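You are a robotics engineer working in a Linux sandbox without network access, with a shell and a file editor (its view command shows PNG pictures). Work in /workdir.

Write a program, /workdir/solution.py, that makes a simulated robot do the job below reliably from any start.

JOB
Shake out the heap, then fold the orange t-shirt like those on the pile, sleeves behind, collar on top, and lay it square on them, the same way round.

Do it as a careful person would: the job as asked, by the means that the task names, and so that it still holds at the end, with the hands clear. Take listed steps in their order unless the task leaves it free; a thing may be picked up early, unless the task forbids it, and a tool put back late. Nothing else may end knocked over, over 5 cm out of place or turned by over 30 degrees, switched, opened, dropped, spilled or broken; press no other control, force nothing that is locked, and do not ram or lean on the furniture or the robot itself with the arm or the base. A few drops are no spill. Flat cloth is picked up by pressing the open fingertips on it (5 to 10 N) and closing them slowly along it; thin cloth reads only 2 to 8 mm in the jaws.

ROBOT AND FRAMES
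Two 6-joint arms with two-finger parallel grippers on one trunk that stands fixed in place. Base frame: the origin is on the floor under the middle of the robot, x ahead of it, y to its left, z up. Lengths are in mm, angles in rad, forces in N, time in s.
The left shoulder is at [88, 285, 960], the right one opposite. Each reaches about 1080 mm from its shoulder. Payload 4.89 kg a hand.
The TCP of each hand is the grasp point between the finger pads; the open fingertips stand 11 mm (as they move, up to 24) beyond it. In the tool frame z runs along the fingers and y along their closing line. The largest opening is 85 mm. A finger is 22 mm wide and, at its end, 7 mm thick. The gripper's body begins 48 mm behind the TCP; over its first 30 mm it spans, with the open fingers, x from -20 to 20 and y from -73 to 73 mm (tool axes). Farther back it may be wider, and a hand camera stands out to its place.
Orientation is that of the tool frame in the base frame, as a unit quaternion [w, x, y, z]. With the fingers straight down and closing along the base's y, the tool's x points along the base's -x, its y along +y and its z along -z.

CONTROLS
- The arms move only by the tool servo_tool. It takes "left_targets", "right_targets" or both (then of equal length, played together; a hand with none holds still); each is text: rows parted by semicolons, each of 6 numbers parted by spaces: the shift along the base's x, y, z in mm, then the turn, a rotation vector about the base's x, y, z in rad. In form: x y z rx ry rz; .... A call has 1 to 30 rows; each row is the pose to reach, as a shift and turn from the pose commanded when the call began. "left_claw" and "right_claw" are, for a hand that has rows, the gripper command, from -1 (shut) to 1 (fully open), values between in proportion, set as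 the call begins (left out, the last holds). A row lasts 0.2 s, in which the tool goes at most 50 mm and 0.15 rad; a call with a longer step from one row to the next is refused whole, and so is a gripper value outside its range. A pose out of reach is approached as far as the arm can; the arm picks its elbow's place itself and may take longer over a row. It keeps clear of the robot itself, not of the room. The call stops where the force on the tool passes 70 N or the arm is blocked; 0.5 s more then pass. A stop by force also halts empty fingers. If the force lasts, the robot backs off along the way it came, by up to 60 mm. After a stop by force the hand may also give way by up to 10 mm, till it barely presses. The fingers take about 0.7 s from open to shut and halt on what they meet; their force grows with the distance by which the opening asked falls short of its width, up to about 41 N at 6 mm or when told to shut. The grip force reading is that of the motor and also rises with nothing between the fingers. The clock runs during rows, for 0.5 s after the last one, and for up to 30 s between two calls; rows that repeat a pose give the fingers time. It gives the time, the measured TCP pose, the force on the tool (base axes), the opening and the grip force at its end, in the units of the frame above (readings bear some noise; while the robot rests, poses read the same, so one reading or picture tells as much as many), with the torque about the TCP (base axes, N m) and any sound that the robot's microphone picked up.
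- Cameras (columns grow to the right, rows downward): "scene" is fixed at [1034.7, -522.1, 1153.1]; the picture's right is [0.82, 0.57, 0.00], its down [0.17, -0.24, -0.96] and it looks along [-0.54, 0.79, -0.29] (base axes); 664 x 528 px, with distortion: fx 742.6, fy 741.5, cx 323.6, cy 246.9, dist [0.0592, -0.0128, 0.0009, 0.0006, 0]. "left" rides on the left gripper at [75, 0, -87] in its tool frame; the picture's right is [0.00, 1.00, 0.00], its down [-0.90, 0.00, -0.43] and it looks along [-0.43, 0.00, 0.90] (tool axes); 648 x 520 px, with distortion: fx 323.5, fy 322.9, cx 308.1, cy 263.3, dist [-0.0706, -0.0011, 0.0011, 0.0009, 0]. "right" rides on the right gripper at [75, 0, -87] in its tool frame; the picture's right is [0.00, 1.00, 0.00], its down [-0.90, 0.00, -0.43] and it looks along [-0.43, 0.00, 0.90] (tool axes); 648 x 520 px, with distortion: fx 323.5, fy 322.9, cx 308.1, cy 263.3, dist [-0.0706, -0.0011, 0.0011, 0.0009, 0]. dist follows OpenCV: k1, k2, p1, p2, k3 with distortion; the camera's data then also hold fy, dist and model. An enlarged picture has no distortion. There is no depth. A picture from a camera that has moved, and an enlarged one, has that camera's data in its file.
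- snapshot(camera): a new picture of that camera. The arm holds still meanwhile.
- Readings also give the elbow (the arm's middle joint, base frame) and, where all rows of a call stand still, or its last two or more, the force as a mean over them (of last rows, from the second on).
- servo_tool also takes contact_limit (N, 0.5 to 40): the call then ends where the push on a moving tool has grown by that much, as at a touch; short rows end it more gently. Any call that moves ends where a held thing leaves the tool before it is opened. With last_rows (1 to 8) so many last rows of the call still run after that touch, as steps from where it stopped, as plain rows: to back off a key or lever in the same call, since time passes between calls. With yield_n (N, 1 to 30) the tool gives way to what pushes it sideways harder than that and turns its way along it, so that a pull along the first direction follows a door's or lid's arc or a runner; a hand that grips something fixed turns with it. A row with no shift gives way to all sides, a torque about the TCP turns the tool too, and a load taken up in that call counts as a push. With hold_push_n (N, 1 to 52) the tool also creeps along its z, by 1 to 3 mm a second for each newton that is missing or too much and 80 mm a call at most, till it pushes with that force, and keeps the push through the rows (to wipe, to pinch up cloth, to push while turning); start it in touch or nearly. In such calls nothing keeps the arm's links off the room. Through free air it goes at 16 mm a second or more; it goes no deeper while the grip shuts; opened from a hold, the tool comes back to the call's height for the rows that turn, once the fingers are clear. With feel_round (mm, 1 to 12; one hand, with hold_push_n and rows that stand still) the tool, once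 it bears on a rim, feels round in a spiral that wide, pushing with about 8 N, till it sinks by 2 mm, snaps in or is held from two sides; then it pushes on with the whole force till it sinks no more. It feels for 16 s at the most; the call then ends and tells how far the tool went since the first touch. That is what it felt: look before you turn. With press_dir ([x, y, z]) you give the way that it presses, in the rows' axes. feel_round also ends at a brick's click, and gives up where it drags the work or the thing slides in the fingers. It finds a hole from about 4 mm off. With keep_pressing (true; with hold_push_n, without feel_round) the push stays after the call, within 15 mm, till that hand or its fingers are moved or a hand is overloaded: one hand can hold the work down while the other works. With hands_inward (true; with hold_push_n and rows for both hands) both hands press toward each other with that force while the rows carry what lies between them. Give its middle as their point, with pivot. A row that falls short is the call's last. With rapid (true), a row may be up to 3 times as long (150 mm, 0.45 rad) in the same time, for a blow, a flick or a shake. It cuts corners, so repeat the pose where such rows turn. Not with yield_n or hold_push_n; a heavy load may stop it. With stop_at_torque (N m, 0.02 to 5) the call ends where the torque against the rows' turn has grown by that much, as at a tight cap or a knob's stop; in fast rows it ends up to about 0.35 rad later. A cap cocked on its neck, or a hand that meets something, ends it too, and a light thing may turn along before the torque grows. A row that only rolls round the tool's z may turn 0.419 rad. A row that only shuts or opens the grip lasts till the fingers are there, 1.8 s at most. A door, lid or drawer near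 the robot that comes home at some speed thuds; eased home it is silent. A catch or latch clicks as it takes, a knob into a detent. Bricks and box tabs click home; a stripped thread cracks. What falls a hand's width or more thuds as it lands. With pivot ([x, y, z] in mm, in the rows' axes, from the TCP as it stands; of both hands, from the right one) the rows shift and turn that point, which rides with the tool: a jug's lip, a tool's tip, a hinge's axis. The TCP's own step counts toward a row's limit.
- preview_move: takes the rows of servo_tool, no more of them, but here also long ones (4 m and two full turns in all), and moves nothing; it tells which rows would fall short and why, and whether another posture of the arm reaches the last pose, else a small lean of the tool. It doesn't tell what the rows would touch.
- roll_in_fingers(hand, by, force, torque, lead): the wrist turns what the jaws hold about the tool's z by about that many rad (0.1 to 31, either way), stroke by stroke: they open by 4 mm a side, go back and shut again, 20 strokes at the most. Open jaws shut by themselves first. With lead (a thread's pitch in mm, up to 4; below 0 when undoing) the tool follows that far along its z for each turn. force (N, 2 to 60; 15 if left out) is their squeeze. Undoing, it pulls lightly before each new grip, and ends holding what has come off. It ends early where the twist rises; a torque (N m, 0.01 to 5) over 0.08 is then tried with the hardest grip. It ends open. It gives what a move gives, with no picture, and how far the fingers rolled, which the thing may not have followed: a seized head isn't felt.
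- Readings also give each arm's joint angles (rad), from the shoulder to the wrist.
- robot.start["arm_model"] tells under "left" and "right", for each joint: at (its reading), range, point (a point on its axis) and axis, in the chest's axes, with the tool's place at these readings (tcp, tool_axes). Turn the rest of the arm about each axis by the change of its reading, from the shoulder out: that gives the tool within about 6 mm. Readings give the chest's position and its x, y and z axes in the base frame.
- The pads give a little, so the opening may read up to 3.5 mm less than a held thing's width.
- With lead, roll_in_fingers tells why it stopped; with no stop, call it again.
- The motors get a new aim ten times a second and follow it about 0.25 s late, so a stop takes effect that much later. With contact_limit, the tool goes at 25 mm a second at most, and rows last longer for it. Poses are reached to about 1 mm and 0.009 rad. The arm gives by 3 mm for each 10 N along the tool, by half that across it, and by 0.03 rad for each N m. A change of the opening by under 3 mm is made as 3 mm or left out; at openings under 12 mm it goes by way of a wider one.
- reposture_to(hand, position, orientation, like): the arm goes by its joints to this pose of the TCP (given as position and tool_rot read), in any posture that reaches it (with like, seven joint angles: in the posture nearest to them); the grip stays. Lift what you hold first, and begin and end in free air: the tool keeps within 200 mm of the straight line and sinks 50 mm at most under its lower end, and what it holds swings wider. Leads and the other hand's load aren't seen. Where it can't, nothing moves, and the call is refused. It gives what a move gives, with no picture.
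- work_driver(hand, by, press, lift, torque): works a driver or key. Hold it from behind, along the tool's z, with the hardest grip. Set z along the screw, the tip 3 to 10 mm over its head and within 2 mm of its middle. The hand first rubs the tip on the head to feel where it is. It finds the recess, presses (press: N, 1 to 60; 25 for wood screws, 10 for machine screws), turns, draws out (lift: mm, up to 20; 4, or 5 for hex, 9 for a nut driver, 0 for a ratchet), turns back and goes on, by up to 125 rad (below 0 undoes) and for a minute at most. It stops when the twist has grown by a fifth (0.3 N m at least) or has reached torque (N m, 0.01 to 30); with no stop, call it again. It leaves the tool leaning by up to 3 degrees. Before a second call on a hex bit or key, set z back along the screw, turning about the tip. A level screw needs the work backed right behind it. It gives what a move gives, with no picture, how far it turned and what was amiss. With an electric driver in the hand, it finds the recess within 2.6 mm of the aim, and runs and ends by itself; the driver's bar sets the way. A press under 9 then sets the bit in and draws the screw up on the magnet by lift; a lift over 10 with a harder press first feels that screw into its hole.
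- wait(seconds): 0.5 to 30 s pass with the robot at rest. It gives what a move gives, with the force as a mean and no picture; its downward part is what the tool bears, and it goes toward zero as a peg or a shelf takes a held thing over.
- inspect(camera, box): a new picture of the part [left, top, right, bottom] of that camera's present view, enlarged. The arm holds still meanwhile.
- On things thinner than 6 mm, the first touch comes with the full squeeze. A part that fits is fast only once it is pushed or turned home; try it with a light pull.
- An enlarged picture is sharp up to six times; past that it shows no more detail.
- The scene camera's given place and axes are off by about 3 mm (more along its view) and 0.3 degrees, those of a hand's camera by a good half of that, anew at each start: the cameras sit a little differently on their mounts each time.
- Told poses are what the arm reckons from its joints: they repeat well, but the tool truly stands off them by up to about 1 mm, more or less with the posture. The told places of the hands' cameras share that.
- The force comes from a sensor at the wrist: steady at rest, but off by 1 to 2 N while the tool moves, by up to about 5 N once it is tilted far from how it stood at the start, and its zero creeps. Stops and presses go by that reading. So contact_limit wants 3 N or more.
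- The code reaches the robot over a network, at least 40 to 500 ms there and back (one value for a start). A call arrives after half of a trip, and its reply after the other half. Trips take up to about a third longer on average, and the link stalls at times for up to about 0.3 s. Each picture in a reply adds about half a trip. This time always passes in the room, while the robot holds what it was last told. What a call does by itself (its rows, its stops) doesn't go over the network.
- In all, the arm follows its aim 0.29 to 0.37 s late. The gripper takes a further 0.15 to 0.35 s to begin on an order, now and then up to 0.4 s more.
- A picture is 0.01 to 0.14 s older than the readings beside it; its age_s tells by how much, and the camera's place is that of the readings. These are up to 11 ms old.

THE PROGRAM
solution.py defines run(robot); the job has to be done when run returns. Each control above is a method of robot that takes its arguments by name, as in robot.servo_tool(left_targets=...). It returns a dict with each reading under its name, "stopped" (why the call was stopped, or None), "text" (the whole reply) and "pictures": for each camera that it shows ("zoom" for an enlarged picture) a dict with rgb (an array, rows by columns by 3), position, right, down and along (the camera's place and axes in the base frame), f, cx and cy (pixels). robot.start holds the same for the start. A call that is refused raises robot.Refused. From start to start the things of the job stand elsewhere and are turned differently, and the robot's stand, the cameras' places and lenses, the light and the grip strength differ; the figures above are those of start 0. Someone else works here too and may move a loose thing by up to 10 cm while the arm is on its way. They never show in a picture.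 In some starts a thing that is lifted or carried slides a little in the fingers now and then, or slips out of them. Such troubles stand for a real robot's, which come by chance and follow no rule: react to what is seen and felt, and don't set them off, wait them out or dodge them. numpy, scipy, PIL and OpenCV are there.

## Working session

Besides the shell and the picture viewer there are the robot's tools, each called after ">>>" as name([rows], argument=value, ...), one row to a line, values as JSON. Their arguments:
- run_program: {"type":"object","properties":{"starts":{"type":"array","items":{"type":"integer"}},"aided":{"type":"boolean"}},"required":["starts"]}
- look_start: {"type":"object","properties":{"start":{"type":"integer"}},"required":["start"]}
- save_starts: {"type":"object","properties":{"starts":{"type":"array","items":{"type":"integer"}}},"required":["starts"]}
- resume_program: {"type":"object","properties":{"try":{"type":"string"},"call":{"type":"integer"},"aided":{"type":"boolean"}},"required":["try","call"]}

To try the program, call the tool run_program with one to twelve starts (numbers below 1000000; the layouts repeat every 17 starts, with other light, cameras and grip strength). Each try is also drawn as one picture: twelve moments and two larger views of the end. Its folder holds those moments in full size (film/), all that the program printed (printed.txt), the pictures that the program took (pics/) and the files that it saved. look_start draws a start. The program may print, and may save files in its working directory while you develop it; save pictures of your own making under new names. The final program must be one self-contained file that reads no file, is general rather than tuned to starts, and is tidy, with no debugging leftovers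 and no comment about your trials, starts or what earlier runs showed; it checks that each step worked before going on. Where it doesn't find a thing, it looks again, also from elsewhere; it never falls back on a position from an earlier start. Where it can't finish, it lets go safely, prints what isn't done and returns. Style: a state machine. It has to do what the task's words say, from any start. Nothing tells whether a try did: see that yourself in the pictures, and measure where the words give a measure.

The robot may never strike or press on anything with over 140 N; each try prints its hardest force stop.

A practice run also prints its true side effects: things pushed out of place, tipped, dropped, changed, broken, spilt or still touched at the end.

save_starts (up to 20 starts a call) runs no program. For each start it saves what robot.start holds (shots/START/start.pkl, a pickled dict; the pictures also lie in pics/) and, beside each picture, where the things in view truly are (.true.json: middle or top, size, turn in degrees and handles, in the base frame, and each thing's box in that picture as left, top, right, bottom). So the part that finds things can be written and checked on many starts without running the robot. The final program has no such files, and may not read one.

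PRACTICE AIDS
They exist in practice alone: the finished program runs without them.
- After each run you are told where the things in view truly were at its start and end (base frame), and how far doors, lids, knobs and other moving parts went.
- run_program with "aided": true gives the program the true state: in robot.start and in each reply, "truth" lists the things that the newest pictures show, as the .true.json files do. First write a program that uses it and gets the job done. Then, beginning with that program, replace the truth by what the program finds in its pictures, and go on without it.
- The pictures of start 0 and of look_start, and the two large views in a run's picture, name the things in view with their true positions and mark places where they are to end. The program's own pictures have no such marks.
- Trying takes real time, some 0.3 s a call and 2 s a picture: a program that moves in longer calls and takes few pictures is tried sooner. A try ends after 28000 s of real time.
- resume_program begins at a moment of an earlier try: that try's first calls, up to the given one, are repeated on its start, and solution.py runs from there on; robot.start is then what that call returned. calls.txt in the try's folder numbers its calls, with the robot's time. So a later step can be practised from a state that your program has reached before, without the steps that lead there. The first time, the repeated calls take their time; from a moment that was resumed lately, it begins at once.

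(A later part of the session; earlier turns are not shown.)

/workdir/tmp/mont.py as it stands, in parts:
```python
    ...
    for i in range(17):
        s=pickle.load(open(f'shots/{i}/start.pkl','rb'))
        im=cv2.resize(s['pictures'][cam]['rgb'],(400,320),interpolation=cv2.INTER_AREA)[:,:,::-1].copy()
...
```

View /workdir/tmp/m_scene.png

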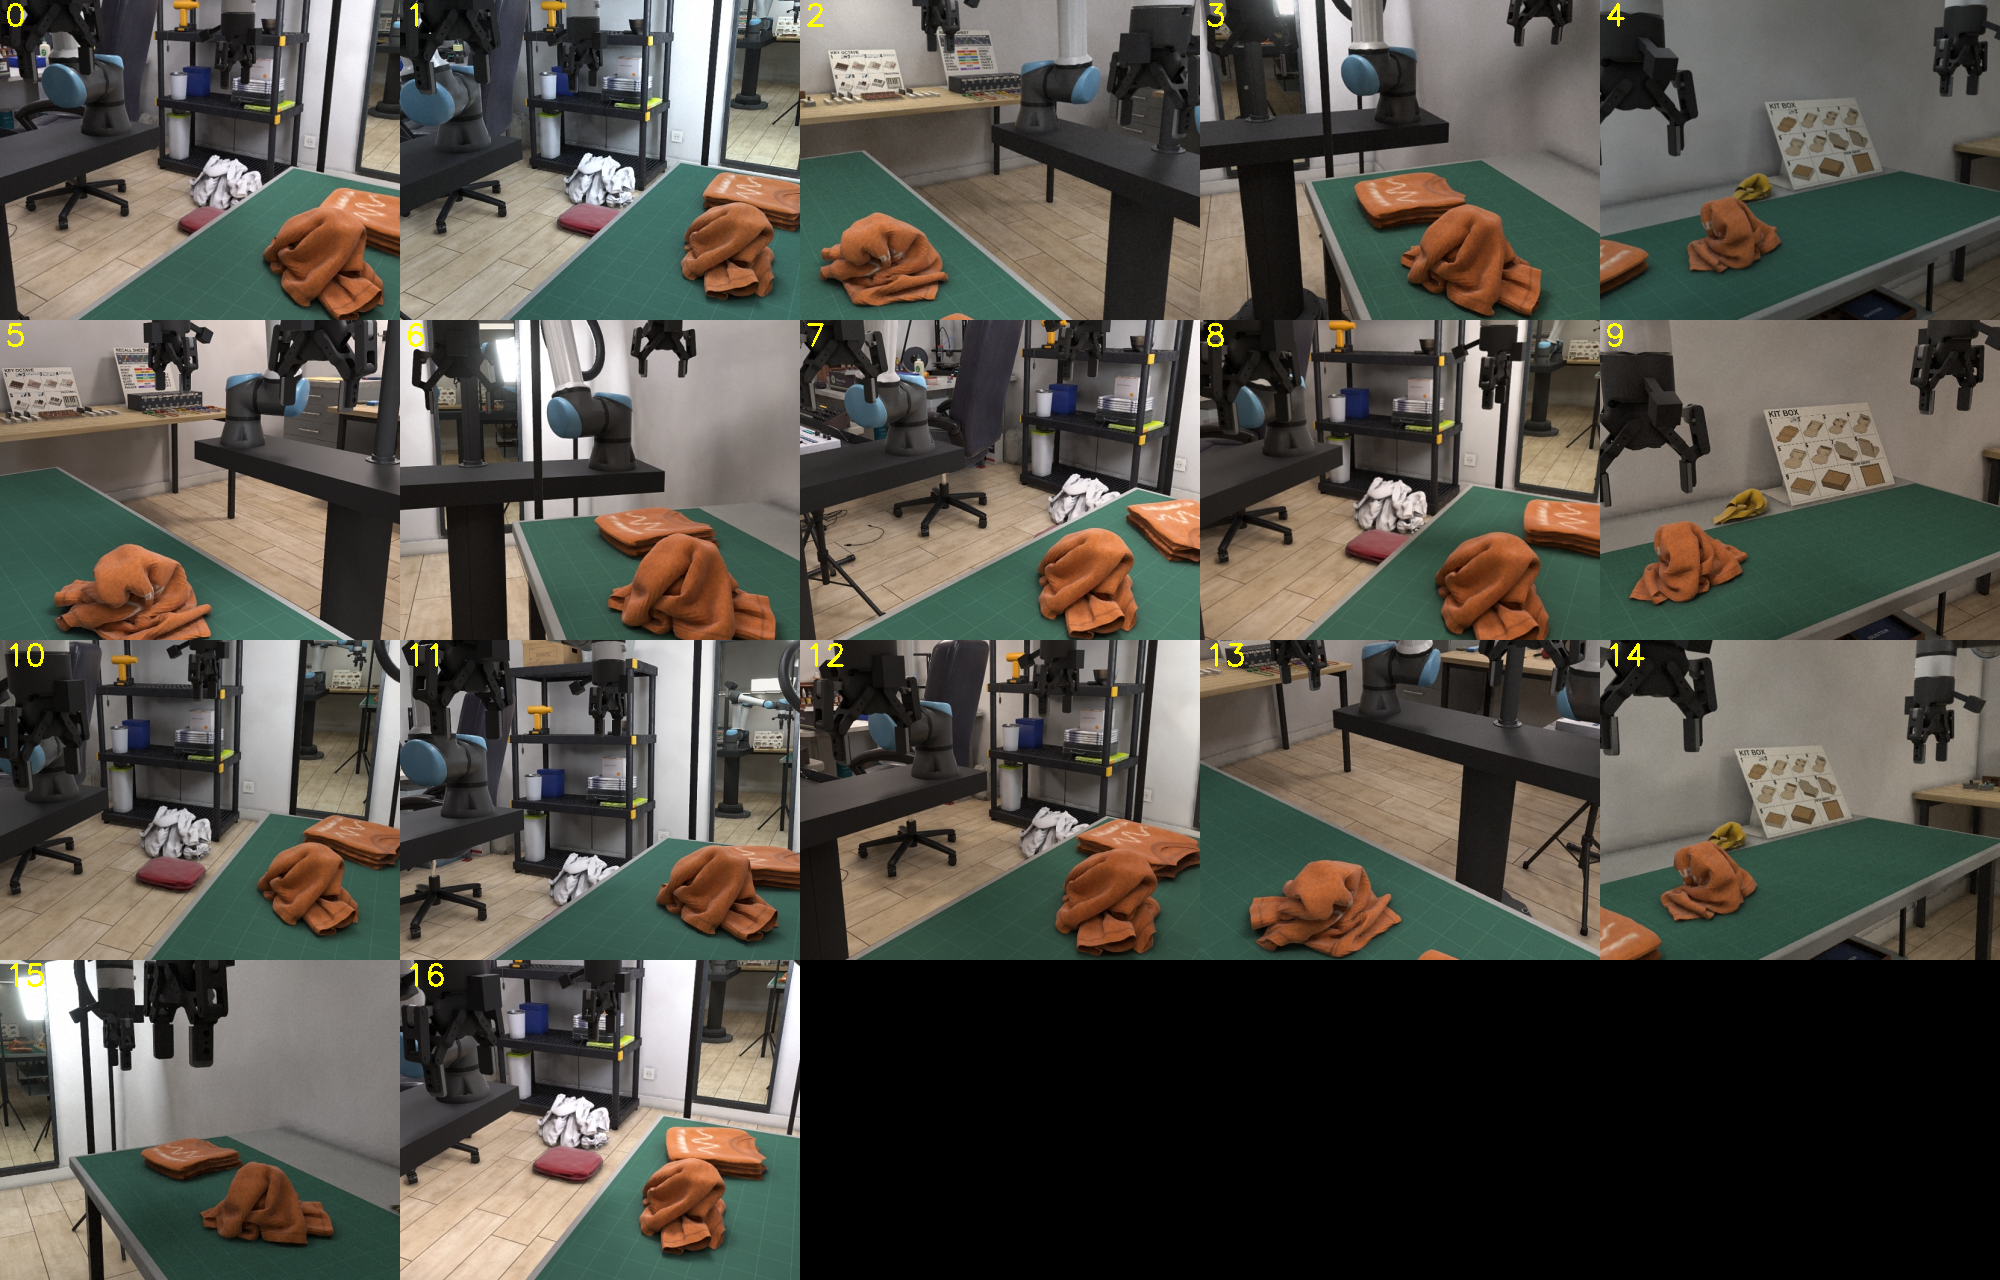

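View /workdir/tmp/m_left.png

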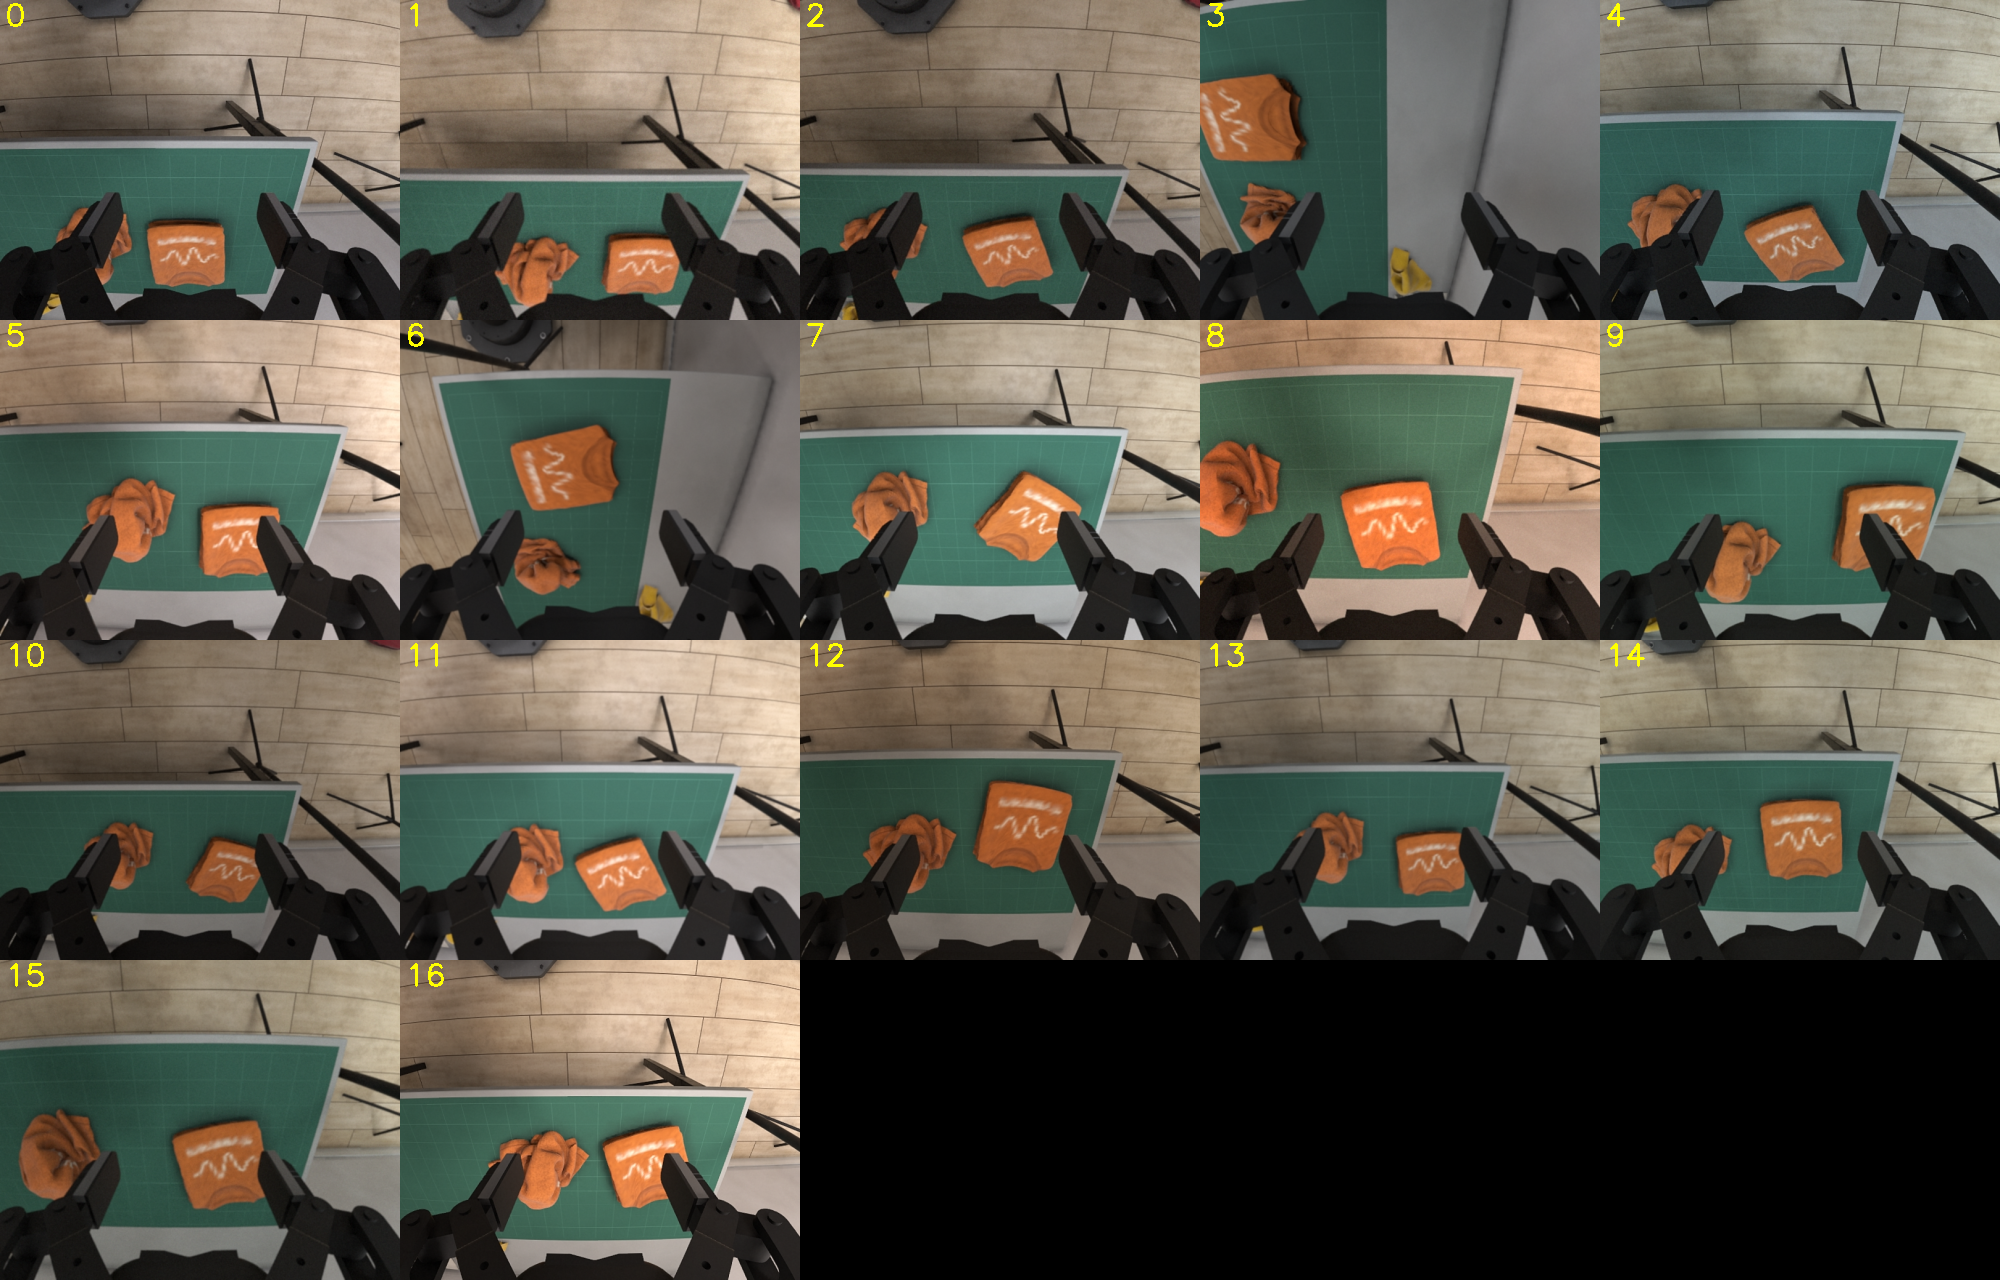

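View /workdir/tmp/m_right.png

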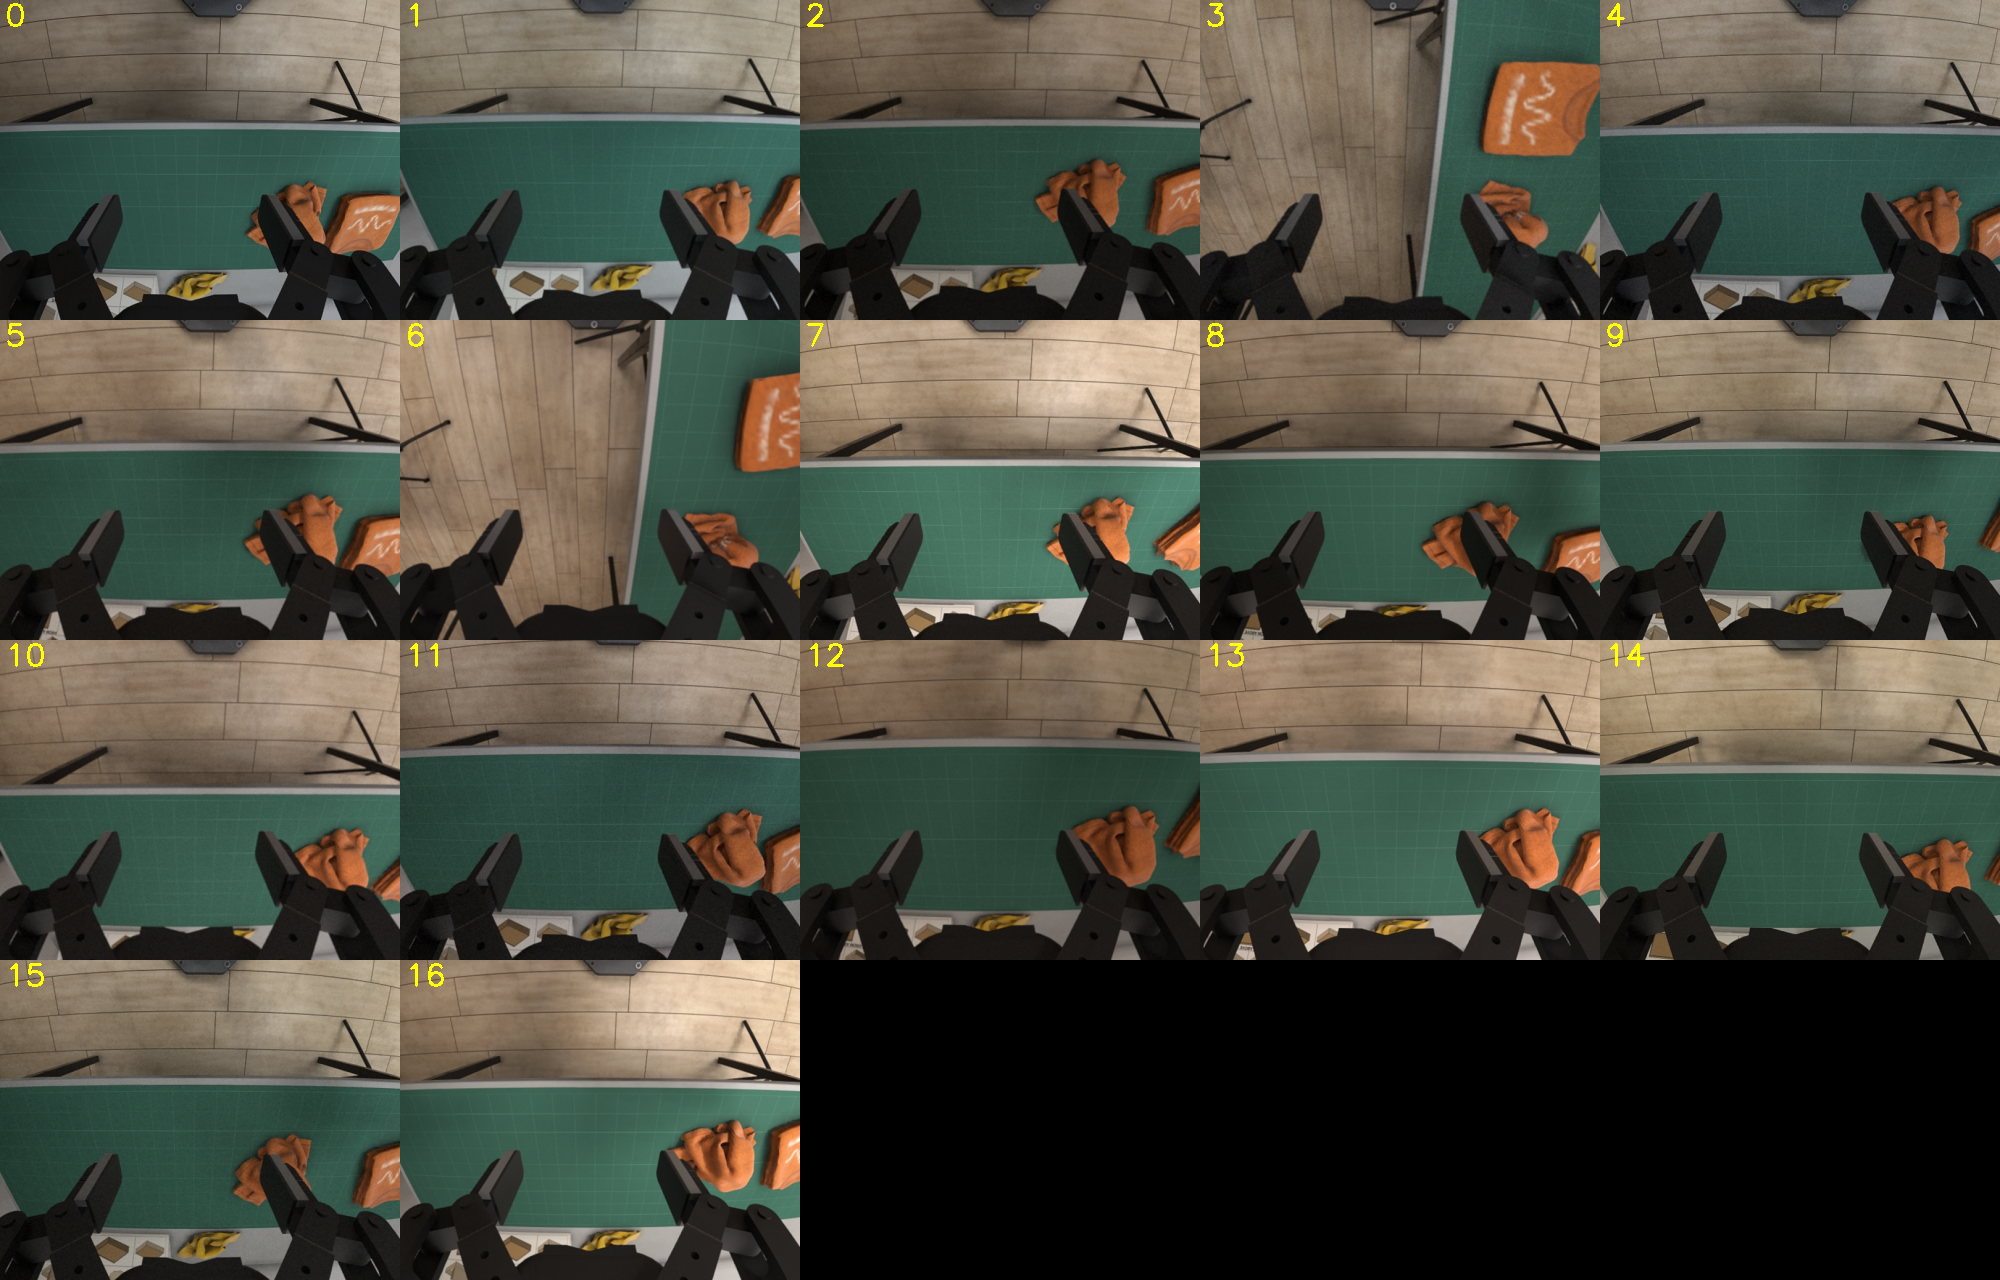

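```bash
mkdir -p /workdir/dev; cd /workdir; cat > dev/base0.py <<'E'
import time, math, pickle, os
import numpy as np, cv2
from scipy.spatial.transform import Rotation as Rot

def unit(v):
    v=np.asarray(v,float); return v/np.linalg.norm(v)
def qrot(q): return Rot.from_quat([q[1],q[2],q[3],q[0]])
DOWN=qrot([0,0,1,0])
def down(yaw=0.0): return Rot.from_rotvec([0,0,yaw])*DOWN
class Bot:
    def __init__(s,robot):
        s.r=robot; s.last=robot.start; s.t0=time.time(); s.n=0
    def pos(s,h): return np.array(s.last[h+'_position'],float)
    def rot(s,h): return qrot(s.last[h+'_tool_rot'])
    def call(s,name,**kw):
        t=time.time(); r=getattr(s.r,name)(**kw); s.n+=1
        if 'left_position' in r: s.last=r
        print(s.n,name,'real %.1f'%(time.time()-t),'t',r.get('time_s'),'stop',r.get('stopped'),list(r.get('pictures',{})),
          *[(h[0],r.get(h+'_position'),r.get(h+'_contact_force'),r.get(h+'_grip_width')) for h in('left','right')],flush=True)
        return r
    def rows(s,h,poses):
        p0,r0=s.pos(h),s.rot(h)
        return ';'.join(' '.join('%.4f'%v for v in [*(np.array(p)-p0),*((r*r0.inv()).as_rotvec())]) for p,r in poses)
    def go(s,step=45,rstep=0.14,n=None,hold=0,claw={},kw={},**goal):
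        N=1
        for h,(p,r) in goal.items():
            N=max(N,math.ceil(np.linalg.norm(np.array(p)-s.pos(h))/step),math.ceil((r*s.rot(h).inv()).magnitude()/rstep))
        if n: N=max(N,n)
        a={}
        for h,(p,r) in goal.items():
            p0,r0=s.pos(h),s.rot(h); rv=(r*r0.inv()).as_rotvec()
            ps=[(p0+(np.array(p)-p0)*k/N,Rot.from_rotvec(rv*k/N)*r0) for k in range(1,N+1)]
            a[h+'_targets']=s.rows(h,ps+[ps[-1]]*hold)
        for h,c in claw.items(): a[h+'_claw']=c
        return s.call('servo_tool',**a,**kw)
    def snap(s,c): return s.call('snapshot',camera=c)
E
cat dev/base0.py > solution.py; cat >> solution.py <<'E'
def run(robot):
    b=Bot(robot)
    print(os.getcwd(), os.listdir('.'))
    tilt=Rot.from_rotvec([0,0.445,0])
    r=b.go(left=([640,260,1250],tilt*DOWN),right=([600,-250,1250],tilt*DOWN))
    print(r['text']); print(r.keys())
    r=b.snap('left'); print(r['text']); print(r.get('truth'))
    b.snap('right')
    b.go(left=([836,146,900],DOWN))
    b.snap('left')
    r=b.go(left=([836,146,780],DOWN),step=20)
    b.go(left=([836,146,780],DOWN),claw={'left':-1},n=5)
    b.snap('scene')
    b.go(left=([780,120,1000],DOWN),step=30)
    b.go(left=([700,100,1350],DOWN),right=([450,-350,1100],Rot.from_rotvec([0,0,1.1])*Rot.from_rotvec([0,-1.1,0])*DOWN),step=40)
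    r=b.snap('scene'); print(r.get('truth'))
    b.snap('right')
E
```

```text
(no output)
```

>>> run_program(starts=[0], aided=true)

```text
start 0: the program ran to its end; ended at 16 s after 12 calls; force stops 0; side effects: merch tee is still touched; picture: runs/002_start0/film.png
truly, at the start (base frame, mm): orange t-shirt middle [836.0, 146.0, 762.0], its own corners (two of the hem, then the upper outer ends) [[758.0, 130.0, 731.0], [829.0, 148.0, 731.0], [898.0, 55.0, 731.0], [771.0, 214.0, 731.0]], the middle of its top edge [922.0, 134.0, 735.0], 20% lying open; folded orange t-shirt middle [872.0, 374.0, 761.0], turned -88.0 degrees; folded orange t-shirt middle [883.0, 368.0, 740.0], turned -91.0 degrees
truly, at the end (base frame, mm): orange t-shirt middle [717.0, 104.0, 1195.0], its own corners (two of the hem, then the upper outer ends) [[672.0, 48.0, 1120.0], [707.0, 97.0, 1194.0], [791.0, 57.0, 1138.0], [649.0, 123.0, 1033.0]], the middle of its top edge [808.0, 109.0, 1166.0], 13% lying open
stopped', 'text', 'time_s', 'left_position', 'left_tool_rot', 'left_contact_force', 'left_ft_torque', 'left_grip_width', 'left_grasp_force', 'left_joint angles', 'left_elbow', 'right_position', 'right_tool_rot', 'right_contact_force', 'right_ft_torque', 'right_grip_width', 'right_grasp_force', 'right_joint angles', 'right_elbow', "left joints allow a turn about the tool's z of", "right joints allow a turn about the tool's z of", 'chest position', 'chest axes', 'truth', 'pictures'])
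2 snapshot real 0.9 t None stop None ['left'] ('l', None, None, None) ('r', None, None, None)
taken
[{'name': 'orange t-shirt', 'centre': [836.0, 146.0, 762.0], 'corners': [[752.0, 234.0, 733.0], [729.0, 182.0, 734.0], [899.0, 35.0, 738.0], [940.0, 115.0, 732.0]], 'top_z': 841.0, 'own_corners': [[758.0, 130.0, 731.0], [829.0, 148.0, 731.0], [898.0, 55.0, 731.0], [771.0, 214.0, 731.0]], 'lies_open': 0.2, 'neck': [922.0, 134.0, 735.0]}]
3 snapshot real 0.8 t None stop None ['right'] ('l', None, None, None) ('r', None, None, None)
4 servo_tool real 1.2 t 5.6 stop None [] ('l', [835.2, 146.5, 900.7], [0.2, 0.1, 0.3], 85.2) ('r', [600.2, -249.9, 1250.3], [0.4, 1.3, -0.5], 85.2)
5 snapshot real 1.1 t None stop None ['left'] ('l', None, None, None) ('r', None, None, None)
6 servo_tool real 4.6 t 8.0 stop None [] ('l', [836.4, 145.7, 779.4], [0.2, 0.0, 0.5], 85.2) ('r', [600.3, -249.8, 1250.3], [0.8, 1.2, -0.7], 85.2)
7 servo_tool real 9.2 t 9.8 stop None [] ('l', [836.3, 145.9, 780.2], [-0.2, 0.2, 0.9], 18.8) ('r', [600.3, -249.8, 1250.3], [0.1, 1.2, -0.6], 85.2)
8 snapshot real 2.2 t None stop None ['scene'] ('l', None, None, None) ('r', None, None, None)
9 servo_tool real 14.5 t 12.5 stop None [] ('l', [780.1, 120.2, 999.6], [0.0, 0.4, -1.0], 12.4) ('r', [600.4, -249.8, 1250.2], [0.7, 1.1, -0.4], 85.2)
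10 servo_tool real 16.9 t 15.5 stop None [] ('l', [720.5, 106.4, 1252.1], [0.2, 0.0, -0.2], 12.4) ('r', [481.3, -328.4, 1132.1], [-0.4, -0.6, 0.1], 85.2)
11 snapshot real 2.4 t None stop None ['scene'] ('l', None, None, None) ('r', None, None, None)
[{'name': 'orange t-shirt', 'centre': [717.0, 105.0, 1195.0], 'corners': [[811.0, 128.0, 1199.0], [601.0, 110.0, 1103.0], [666.0, 41.0, 1127.0], [803.0, 51.0, 1142.0]], 'top_z': 1290.0, 'own_corners': [[671.0, 47.0, 1120.0], [707.0, 97.0, 1194.0], [791.0, 58.0, 1138.0], [648.0, 124.0, 1033.0]], 'lies_open': 0.13, 'neck': [808.0, 110.0, 1166.0]}]
12 snapshot real 2.3 t None stop None ['right'] ('l', None, None, None) ('r', None, None, None)
```

```bash
cd /workdir; ls -R runs; head -c 3500 runs/002_start0/printed.txt; cat runs/002_start0/calls.txt | cut -c1-200
```

```text
runs:
002_start0

runs/002_start0:
calls.txt
film
film.png
pics
printed.txt
solution.py

runs/002_start0/film:
00_0s.png
01_0s.png
02_6s.png
03_6s.png
04_10s.png
05_10s.png
06_15s.png
07_15s.png
08_16s.png
09_16s.png
10_16s.png
11_16s.png

runs/002_start0/pics:
000_left.json
000_left.png
000_right.json
000_right.png
000_scene.json
000_scene.png
002_left.json
002_left.png
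003_right.json
003_right.png
006_left.json
006_left.png
009_scene.json
009_scene.png
013_scene.json
013_scene.png
014_right.json
014_right.png
/workdir/runs/002_start0 ['.link', 'solution.py', 'printed.txt', 'pics']
1 servo_tool real 1.1 t 2.3 stop None [] ('l', [640.1, 259.7, 1250.0], [-1.6, 0.1, 0.9], 85.2) ('r', [599.3, -249.6, 1250.2], [0.1, 0.9, -0.7], 85.2)
time_s: 2.3
left_position: [640.1, 259.7, 1250.0]
left_tool_rot: [-0.216, -0.001, 0.976, 0.0]
left_contact_force: [-1.6, 0.1, 0.9]
left_ft_torque: [-0.07, -0.22, -0.02]
left_grip_width: 85.2
left_grasp_force: 0.1
left_joint angles: [0.038, 0.728, 0.0, 0.202, 0.496, 1.553, 0.037]
left_elbow: [342.0, 402.0, 1277.0]
right_position: [599.3, -249.6, 1250.2]
right_tool_rot: [-0.218, 0.001, 0.976, -0.001]
right_contact_force: [0.1, 0.9, -0.7]
right_ft_torque: [-0.14, 0.05, 0.08]
right_grip_width: 85.2
right_grasp_force: 0.0
right_joint angles: [0.056, 0.531, 0.0, 0.55, 0.641, 1.548, 0.052]
right_elbow: [274.1, -401.0, 1327.2]
left joints allow a turn about the tool's z of: [2.967, -2.967]
right joints allow a turn about the tool's z of: [2.967, -2.967]
chest position: [0.2, -0.2, 959.9]
chest axes: [[1.0, -0.0001, -0.0001], [0.0001, 1.0, 0.0], [0.0001, 0.0, 1.0]]
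dict_keys(['stopped', 'text', 'time_s', 'left_position', 'left_tool_rot', 'left_contact_force', 'left_ft_torque', 'left_grip_width', 'left_grasp_force', 'left_joint angles', 'left_elbow', 'right_position', 'right_tool_rot', 'right_contact_force', 'right_ft_torque', 'right_grip_width', 'right_grasp_force', 'right_joint angles', 'right_elbow', "left joints allow a turn about the tool's z of", "right joints allow a turn about the tool's z of", 'chest position', 'chest axes', 'truth', 'pictures'])
2 snapshot real 0.9 t None stop None ['left'] ('l', None, None, None) ('r', None, None, None)
taken
[{'name': 'orange t-shirt', 'centre': [836.0, 146.0, 762.0], 'corners': [[752.0, 234.0, 733.0], [729.0, 182.0, 734.0], [899.0, 35.0, 738.0], [940.0, 115.0, 732.0]], 'top_z': 841.0, 'own_corners': [[758.0, 130.0, 731.0], [829.0, 148.0, 731.0], [898.0, 55.0, 731.0], [771.0, 214.0, 731.0]], 'lies_open': 0.2, 'neck': [922.0, 134.0, 735.0]}]
3 snapshot real 0.8 t None stop None ['right'] ('l', None, None, None) ('r', None, None, None)
4 servo_tool real 1.2 t 5.6 stop None [] ('l', [835.2, 146.5, 900.7], [0.2, 0.1, 0.3], 85.2) ('r', [600.2, -249.9, 1250.3], [0.4, 1.3, -0.5], 85.2)
5 snapshot real 1.1 t None stop None ['left'] ('l', None, None, None) ('r', None, None, None)
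6 servo_tool real 4.6 t 8.0 stop None [] ('l', [836.4, 145.7, 779.4], [0.2, 0.0, 0.5], 85.2) ('r', [600.3, -249.8, 1250.3], [0.8, 1.2, -0.7], 85.2)
7 servo_tool real 9.2 t 9.8 stop None [] ('l', [836.3, 145.9, 780.2], [-0.2, 0.2, 0.9], 18.8) ('r', [600.3, -249.8, 1250.3], [0.1, 1.2, -0.6], 85.2)
8 snapshot real 2.2 t None stop None ['scene'] ('l', None, None, None) ('r', None, None, None)
9 servo_tool real 14.5 t 12.5 stop None [] ('l', [780.1, 120.2, 999.6], [0.0, 0.4, -1.0], 12.4) ('r', [600.4, -249.8, 1250.2], [0.7, 1.1, -0.4], 85.2)
10 servo_tool real 16.9 t 15.5 stop None [] ('l', [720.5, 106.4, 1252.1], [0.2, 0.0, -0.2], 12.4) ('r', [481.3, -328.4, 1132.1], [-0.4, -0.6, 0.1], 85.2)
11 snapshot real 2.4 t None stop None ['scene'] ('l', None, None, None) ('r', None, None, None)
[{'name': 'orange t-shirt', 'centre': [717.0, 105.0, 1195.0], 'corners': [[811.0, 128.0, 1199.0], [601.0, 110.0, 1103.0], [666.0, 41.0, 1127.0], [803.0, 51.0, 1142.0]], 'top_z': 1290.0, 'own_corners': [[671.0, 47.0, 1120.0], [707.0, 97.0, 1194.0], [791.0, 58.0, 1138.0], [648.0, 124.0, 1033.0]], 'lies_open': 0.13, 'neck': [808.0, 110.0, 111 2.3 s servo_tool
2 2.5 s snapshot
3 2.7 s snapshot
4 5.6 s servo_tool
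5 5.8 s snapshot
6 8.0 s servo_tool
7 9.8 s servo_tool
8 10.0 s snapshot
9 12.5 s servo_tool
10 15.5 s servo_tool
11 15.6 s snapshot
12 15.9 s snapshot
```

View /workdir/runs/002_start0/film.png

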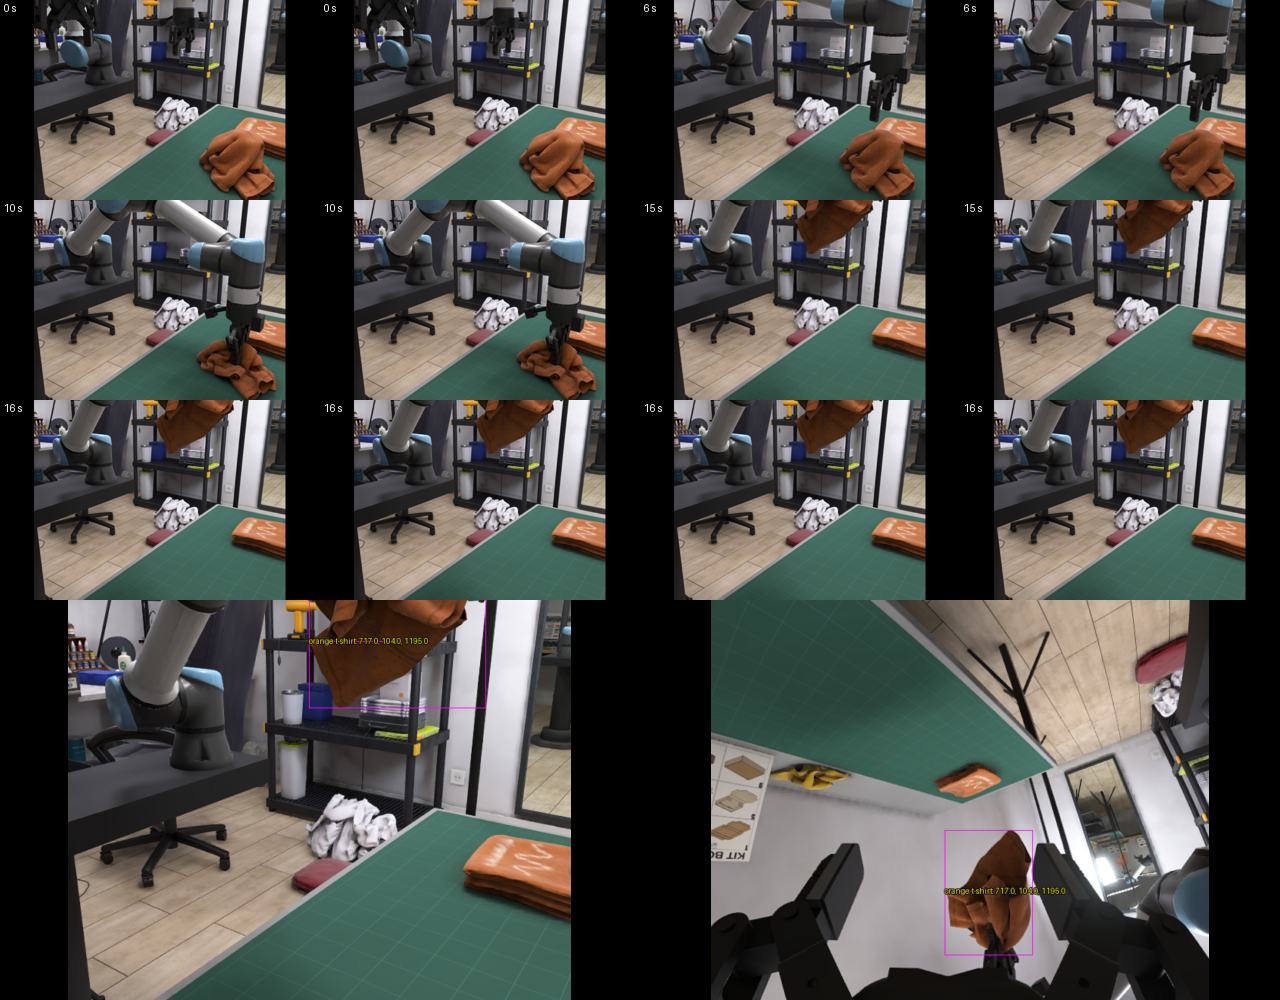

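```bash
cd /workdir/runs/002_start0/pics; python3 -c "
import cv2,numpy as np
a=[cv2.imread(f) for f in ['002_left.png','003_right.png','006_left.png','014_right.png']]
cv2.imwrite('/workdir/tmp/a.png',np.vstack([np.hstack(a[:2]),np.hstack(a[2:])]))"
```

```text
(no output)
```

View /workdir/tmp/a.png

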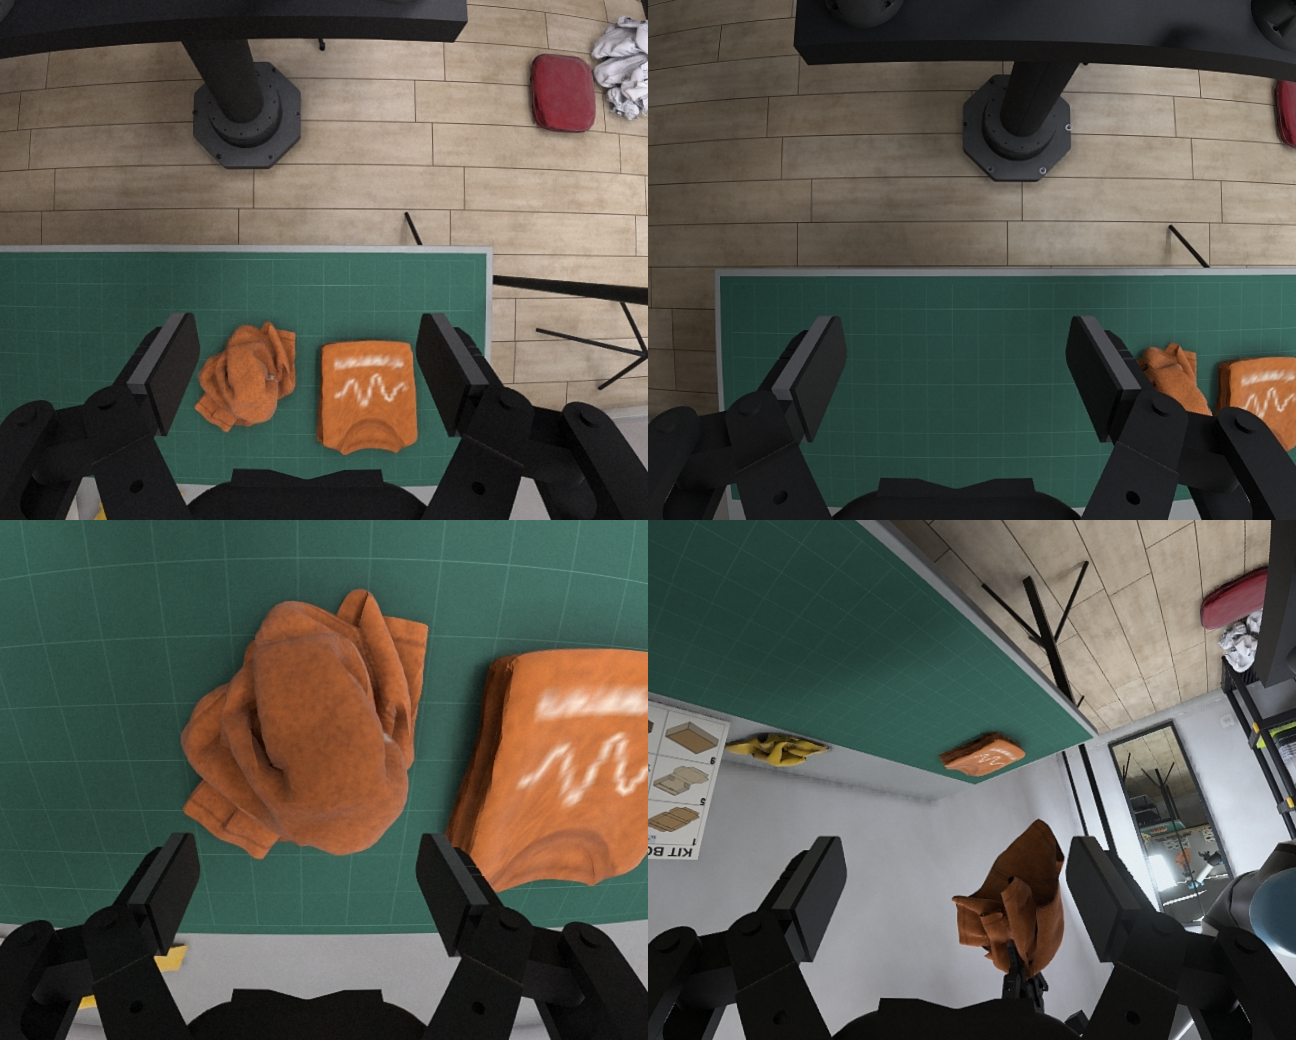

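```bash
cd /workdir; cat > dev/base.py <<'E'
import time, math, pickle, os, json
import numpy as np, cv2
from scipy.spatial.transform import Rotation as Rot

TZ=730.0
UP=np.array([0,0,1.0])
BASE={'left':np.array([60,420,960.]),'right':np.array([60,-420,960.])}
SIDE={'left':1,'right':-1}
OTHER={'left':'right','right':'left'}
def unit(v):
    v=np.asarray(v,float); return v/max(np.linalg.norm(v),1e-9)
def qrot(q): return Rot.from_quat([q[1],q[2],q[3],q[0]])
DOWN=qrot([0,0,1,0])
def Rz(a): return Rot.from_rotvec([0,0,a])
def Ry(a): return Rot.from_rotvec([0,a,0])
def Rx(a): return Rot.from_rotvec([a,0,0])
def tool(yaw=0.0,tilt=0.0): return Rz(yaw)*Ry(-tilt)*DOWN
def P(xy,z): return np.array([xy[0],xy[1],z],float)
def wrap(a): return (a+np.pi)%(2*np.pi)-np.pi
def bearing(h,p): return math.atan2(p[1]-BASE[h][1],p[0]-BASE[h][0])
def slack(h,p,r):
    """mm of reach left"""
    m=r.as_matrix(); w=np.array(p)-242*m[:,2]-BASE[h]; d=math.hypot(w[0],w[1])
    if d<200: return -1
    phi=math.atan2(w[1],w[0])+SIDE[h]*math.asin(134/d)
    er=np.array([math.cos(phi),math.sin(phi),0]); et=np.array([-er[1],er[0],0])
    w1=w-100*unit(np.cross(m[:,2],et))
    return 817-math.hypot(w1@er,w1[2])
def lean(h,p,r,margin=15):
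    """r leaned outward till p is in reach"""
    b=bearing(h,p); ax=np.array([math.sin(b),-math.cos(b),0])
    for a in np.arange(0,1.9,0.03):
        q=Rot.from_rotvec(ax*a)*r
        if slack(h,p,q)>margin: return q
    return None
class Cam:
    def __init__(s,p):
        s.rgb=p['rgb']; s.c=np.array(p['position'],float); s.R=np.array([p['right'],p['down'],p['along']],float)
        s.K=np.array([[p['f'],0,p['cx']],[0,p.get('fy',p['f']),p['cy']],[0,0,1]]); s.d=np.array(p.get('dist',np.zeros(5)),float)
    def project(s,X):
        q=(np.asarray(X,float)-s.c)@s.R.T; z=np.maximum(q[...,2],1e-3); x=q[...,0]/z; y=q[...,1]/z
        r2=np.minimum(x*x+y*y,3.0); k1,k2,p1,p2,k3=s.d; k=1+r2*(k1+r2*(k2+r2*k3))
        u=x*k+2*p1*x*y+p2*(r2+2*x*x); v=y*k+p1*(r2+2*y*y)+2*p2*x*y
        return np.stack([u*s.K[0,0]+s.K[0,2],v*s.K[1,1]+s.K[1,2]],-1)
    def ray(s,uv):
        n=cv2.undistortPoints(np.array(uv,float).reshape(-1,1,2),s.K,s.d).reshape(-1,2)
        return np.c_[n,np.ones(len(n))]@s.R
    def hit(s,uv,z=TZ):
        d=s.ray(uv); return s.c+d*((z-s.c[2])/d[:,2:3])
def ortho(cam,x0=400,x1=1150,y0=-600,y1=750,res=1.5,z=TZ+2):
    xs=np.arange(x1,x0,-res); ys=np.arange(y1,y0,-res)
    X,Y=np.meshgrid(xs,ys,indexing='ij'); uv=cam.project(np.stack([X,Y,np.full_like(X,z)],-1)).astype(np.float32)
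    return cv2.remap(cam.rgb,uv[...,0],uv[...,1],cv2.INTER_LINEAR)
def orange(rgb):
    f=cv2.GaussianBlur(rgb,(3,3),0).astype(np.float32); r,g,b=f[...,0],f[...,1],f[...,2]
    return (r>1.35*g+3)&(r>1.7*b)&(r>25)
def loadpic(path):
    d=json.load(open(path[:-4]+'.json')); d['rgb']=cv2.imread(path)[:,:,::-1].copy(); return Cam(d)
class Bot:
    def __init__(s,robot):
        s.r=robot; s.last=robot.start; s.t0=time.time(); s.n=0; s.truth=None
    def pos(s,h): return np.array(s.last[h+'_position'],float)
    def rot(s,h): return qrot(s.last[h+'_tool_rot'])
    def width(s,h): return s.last[h+'_grip_width']
    def call(s,name,**kw):
        t=time.time(); r=getattr(s.r,name)(**kw); s.n+=1
        if 'left_position' in r:
            s.last=r
            print(s.n,name[:5],'real %.0f/%.0f'%(time.time()-t,time.time()-s.t0),'t',r.get('time_s'),r.get('stopped') or '',
              *['%s %s F%s w%s'%(h[0].upper(),np.round(r[h+'_position']).astype(int).tolist(),r[h+'_contact_force'],r[h+'_grip_width']) for h in('left','right') if h+'_targets' in kw or name!='servo_tool'],flush=True)
        for t in r.get('truth') or []:
            if t['name']=='orange t-shirt' and r.get('pictures'):
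                s.truth=t; print('   truth',{k:(np.array(t[k]).astype(int).tolist() if k!='lies_open' else t[k]) for k in t if k not in('name','box','corners')})
        return r
    def play(s,paths,claw={},**kw):
        N=max(len(p) for p in paths.values())
        for i in range(0,N,30):
            a={}
            for h,ps in paths.items():
                ps=(ps+[ps[-1]]*N)[:N][i:i+30]; p0,r0=s.pos(h),s.rot(h)
                a[h+'_targets']=';'.join(' '.join('%.4f'%v for v in [*(np.array(p)-p0),*((r*r0.inv()).as_rotvec())]) for p,r in ps)
                if h in claw: a[h+'_claw']=claw[h]
            r=s.call('servo_tool',**a,**kw)
            if r['stopped']: break
        return r
    def go(s,step=45,rstep=0.14,n=1,hold=0,claw={},kw={},**goal):
        """goal: hand -> pose or list of poses"""
        goal={h:(g if isinstance(g,list) else [g]) for h,g in goal.items()}
        K=max(len(g) for g in goal.values()); goal={h:[(s.pos(h),s.rot(h))]+g+[g[-1]]*(K-len(g)) for h,g in goal.items()}
        paths={h:[] for h in goal}
        for k in range(K):
            N=n
            for h,g in goal.items():
                N=max(N,math.ceil(np.linalg.norm(np.array(g[k+1][0])-g[k][0])/step),math.ceil((g[k+1][1]*g[k][1].inv()).magnitude()/rstep))
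            for h,g in goal.items():
                (p0,r0),(p,r)=g[k],g[k+1]; p0=np.array(p0,float); rv=(r*r0.inv()).as_rotvec()
                paths[h]+=[(p0+(np.array(p)-p0)*j/N,Rot.from_rotvec(rv*j/N)*r0) for j in range(1,N+1)]
        for h in paths: paths[h]+=[paths[h][-1]]*hold
        return s.play(paths,claw,**kw)
    def here(s,h): return (s.pos(h),s.rot(h))
    def snap(s,c): return Cam(s.call('snapshot',camera=c)['pictures'][c])
    def zoom(s,c,box): return Cam(s.call('inspect',camera=c,box=[int(v) for v in box])['pictures']['zoom'])
def claw_for(w): return float(np.clip(w/85*2-1,-1,1))
def save(name,rgb): cv2.imwrite(name+'.png',rgb[:,:,::-1])
E
cat > tmp/lay.py <<'E'
import sys; sys.path.insert(0,'dev')
from base import *
ims=[]
for i in range(17):
    s=pickle.load(open(f'shots/{i}/start.pkl','rb'))
    o=None
    for c in ['right','left','scene']:
        cam=Cam(s['pictures'][c])
        if c!='scene':
            g=cam.rgb.copy(); m=(g.max(2)<60)&(np.arange(520)[:,None]>300); m=cv2.dilate(m.astype(np.uint8),np.ones((9,9)))>0; g[m]=0; cam.rgb=g
        a=ortho(cam,100,1500,-900,1100,4)
        if o is None: o=a
        else:
            e=o.max(2)<25; o[e]=a[e]
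    o=o[:,:,::-1].copy()
    px=lambda x,y:(int((1100-y)/4),int((1500-x)/4))
    for h in BASE:
        for R in(927,1030): cv2.circle(o,px(*BASE[h][:2]),R//4,(0,255,255) if h=='left' else (255,255,0),1)
    for v in range(-800,1100,200): cv2.putText(o,str(v),px(110,v),0,0.35,(0,0,255),1); cv2.circle(o,px(110,v),2,(0,0,255))
    for v in range(200,1500,200): cv2.putText(o,str(v),px(v,1090),0,0.35,(0,0,255),1)
    cv2.circle(o,px(*s['pictures']['scene']['position'][:2]),5,(255,0,255),-1)
    cv2.putText(o,str(i),(460,25),0,0.8,(0,255,255),2); ims.append(o)
sel=[0,3,6,7,8,12,14,16,4]
cv2.imwrite('tmp/a.png',np.vstack([np.hstack([ims[i] for i in sel[r*3:r*3+3]]) for r in range(3)]))
print(slack('left',[720.5,106.4,1252.1],DOWN),slack('left',[640.1, 259.7, 1250.0],tool(0,-0.445)))
E
python3 tmp/lay.py
```

```text
-0.40772625138492913 2.3495501120862627
```

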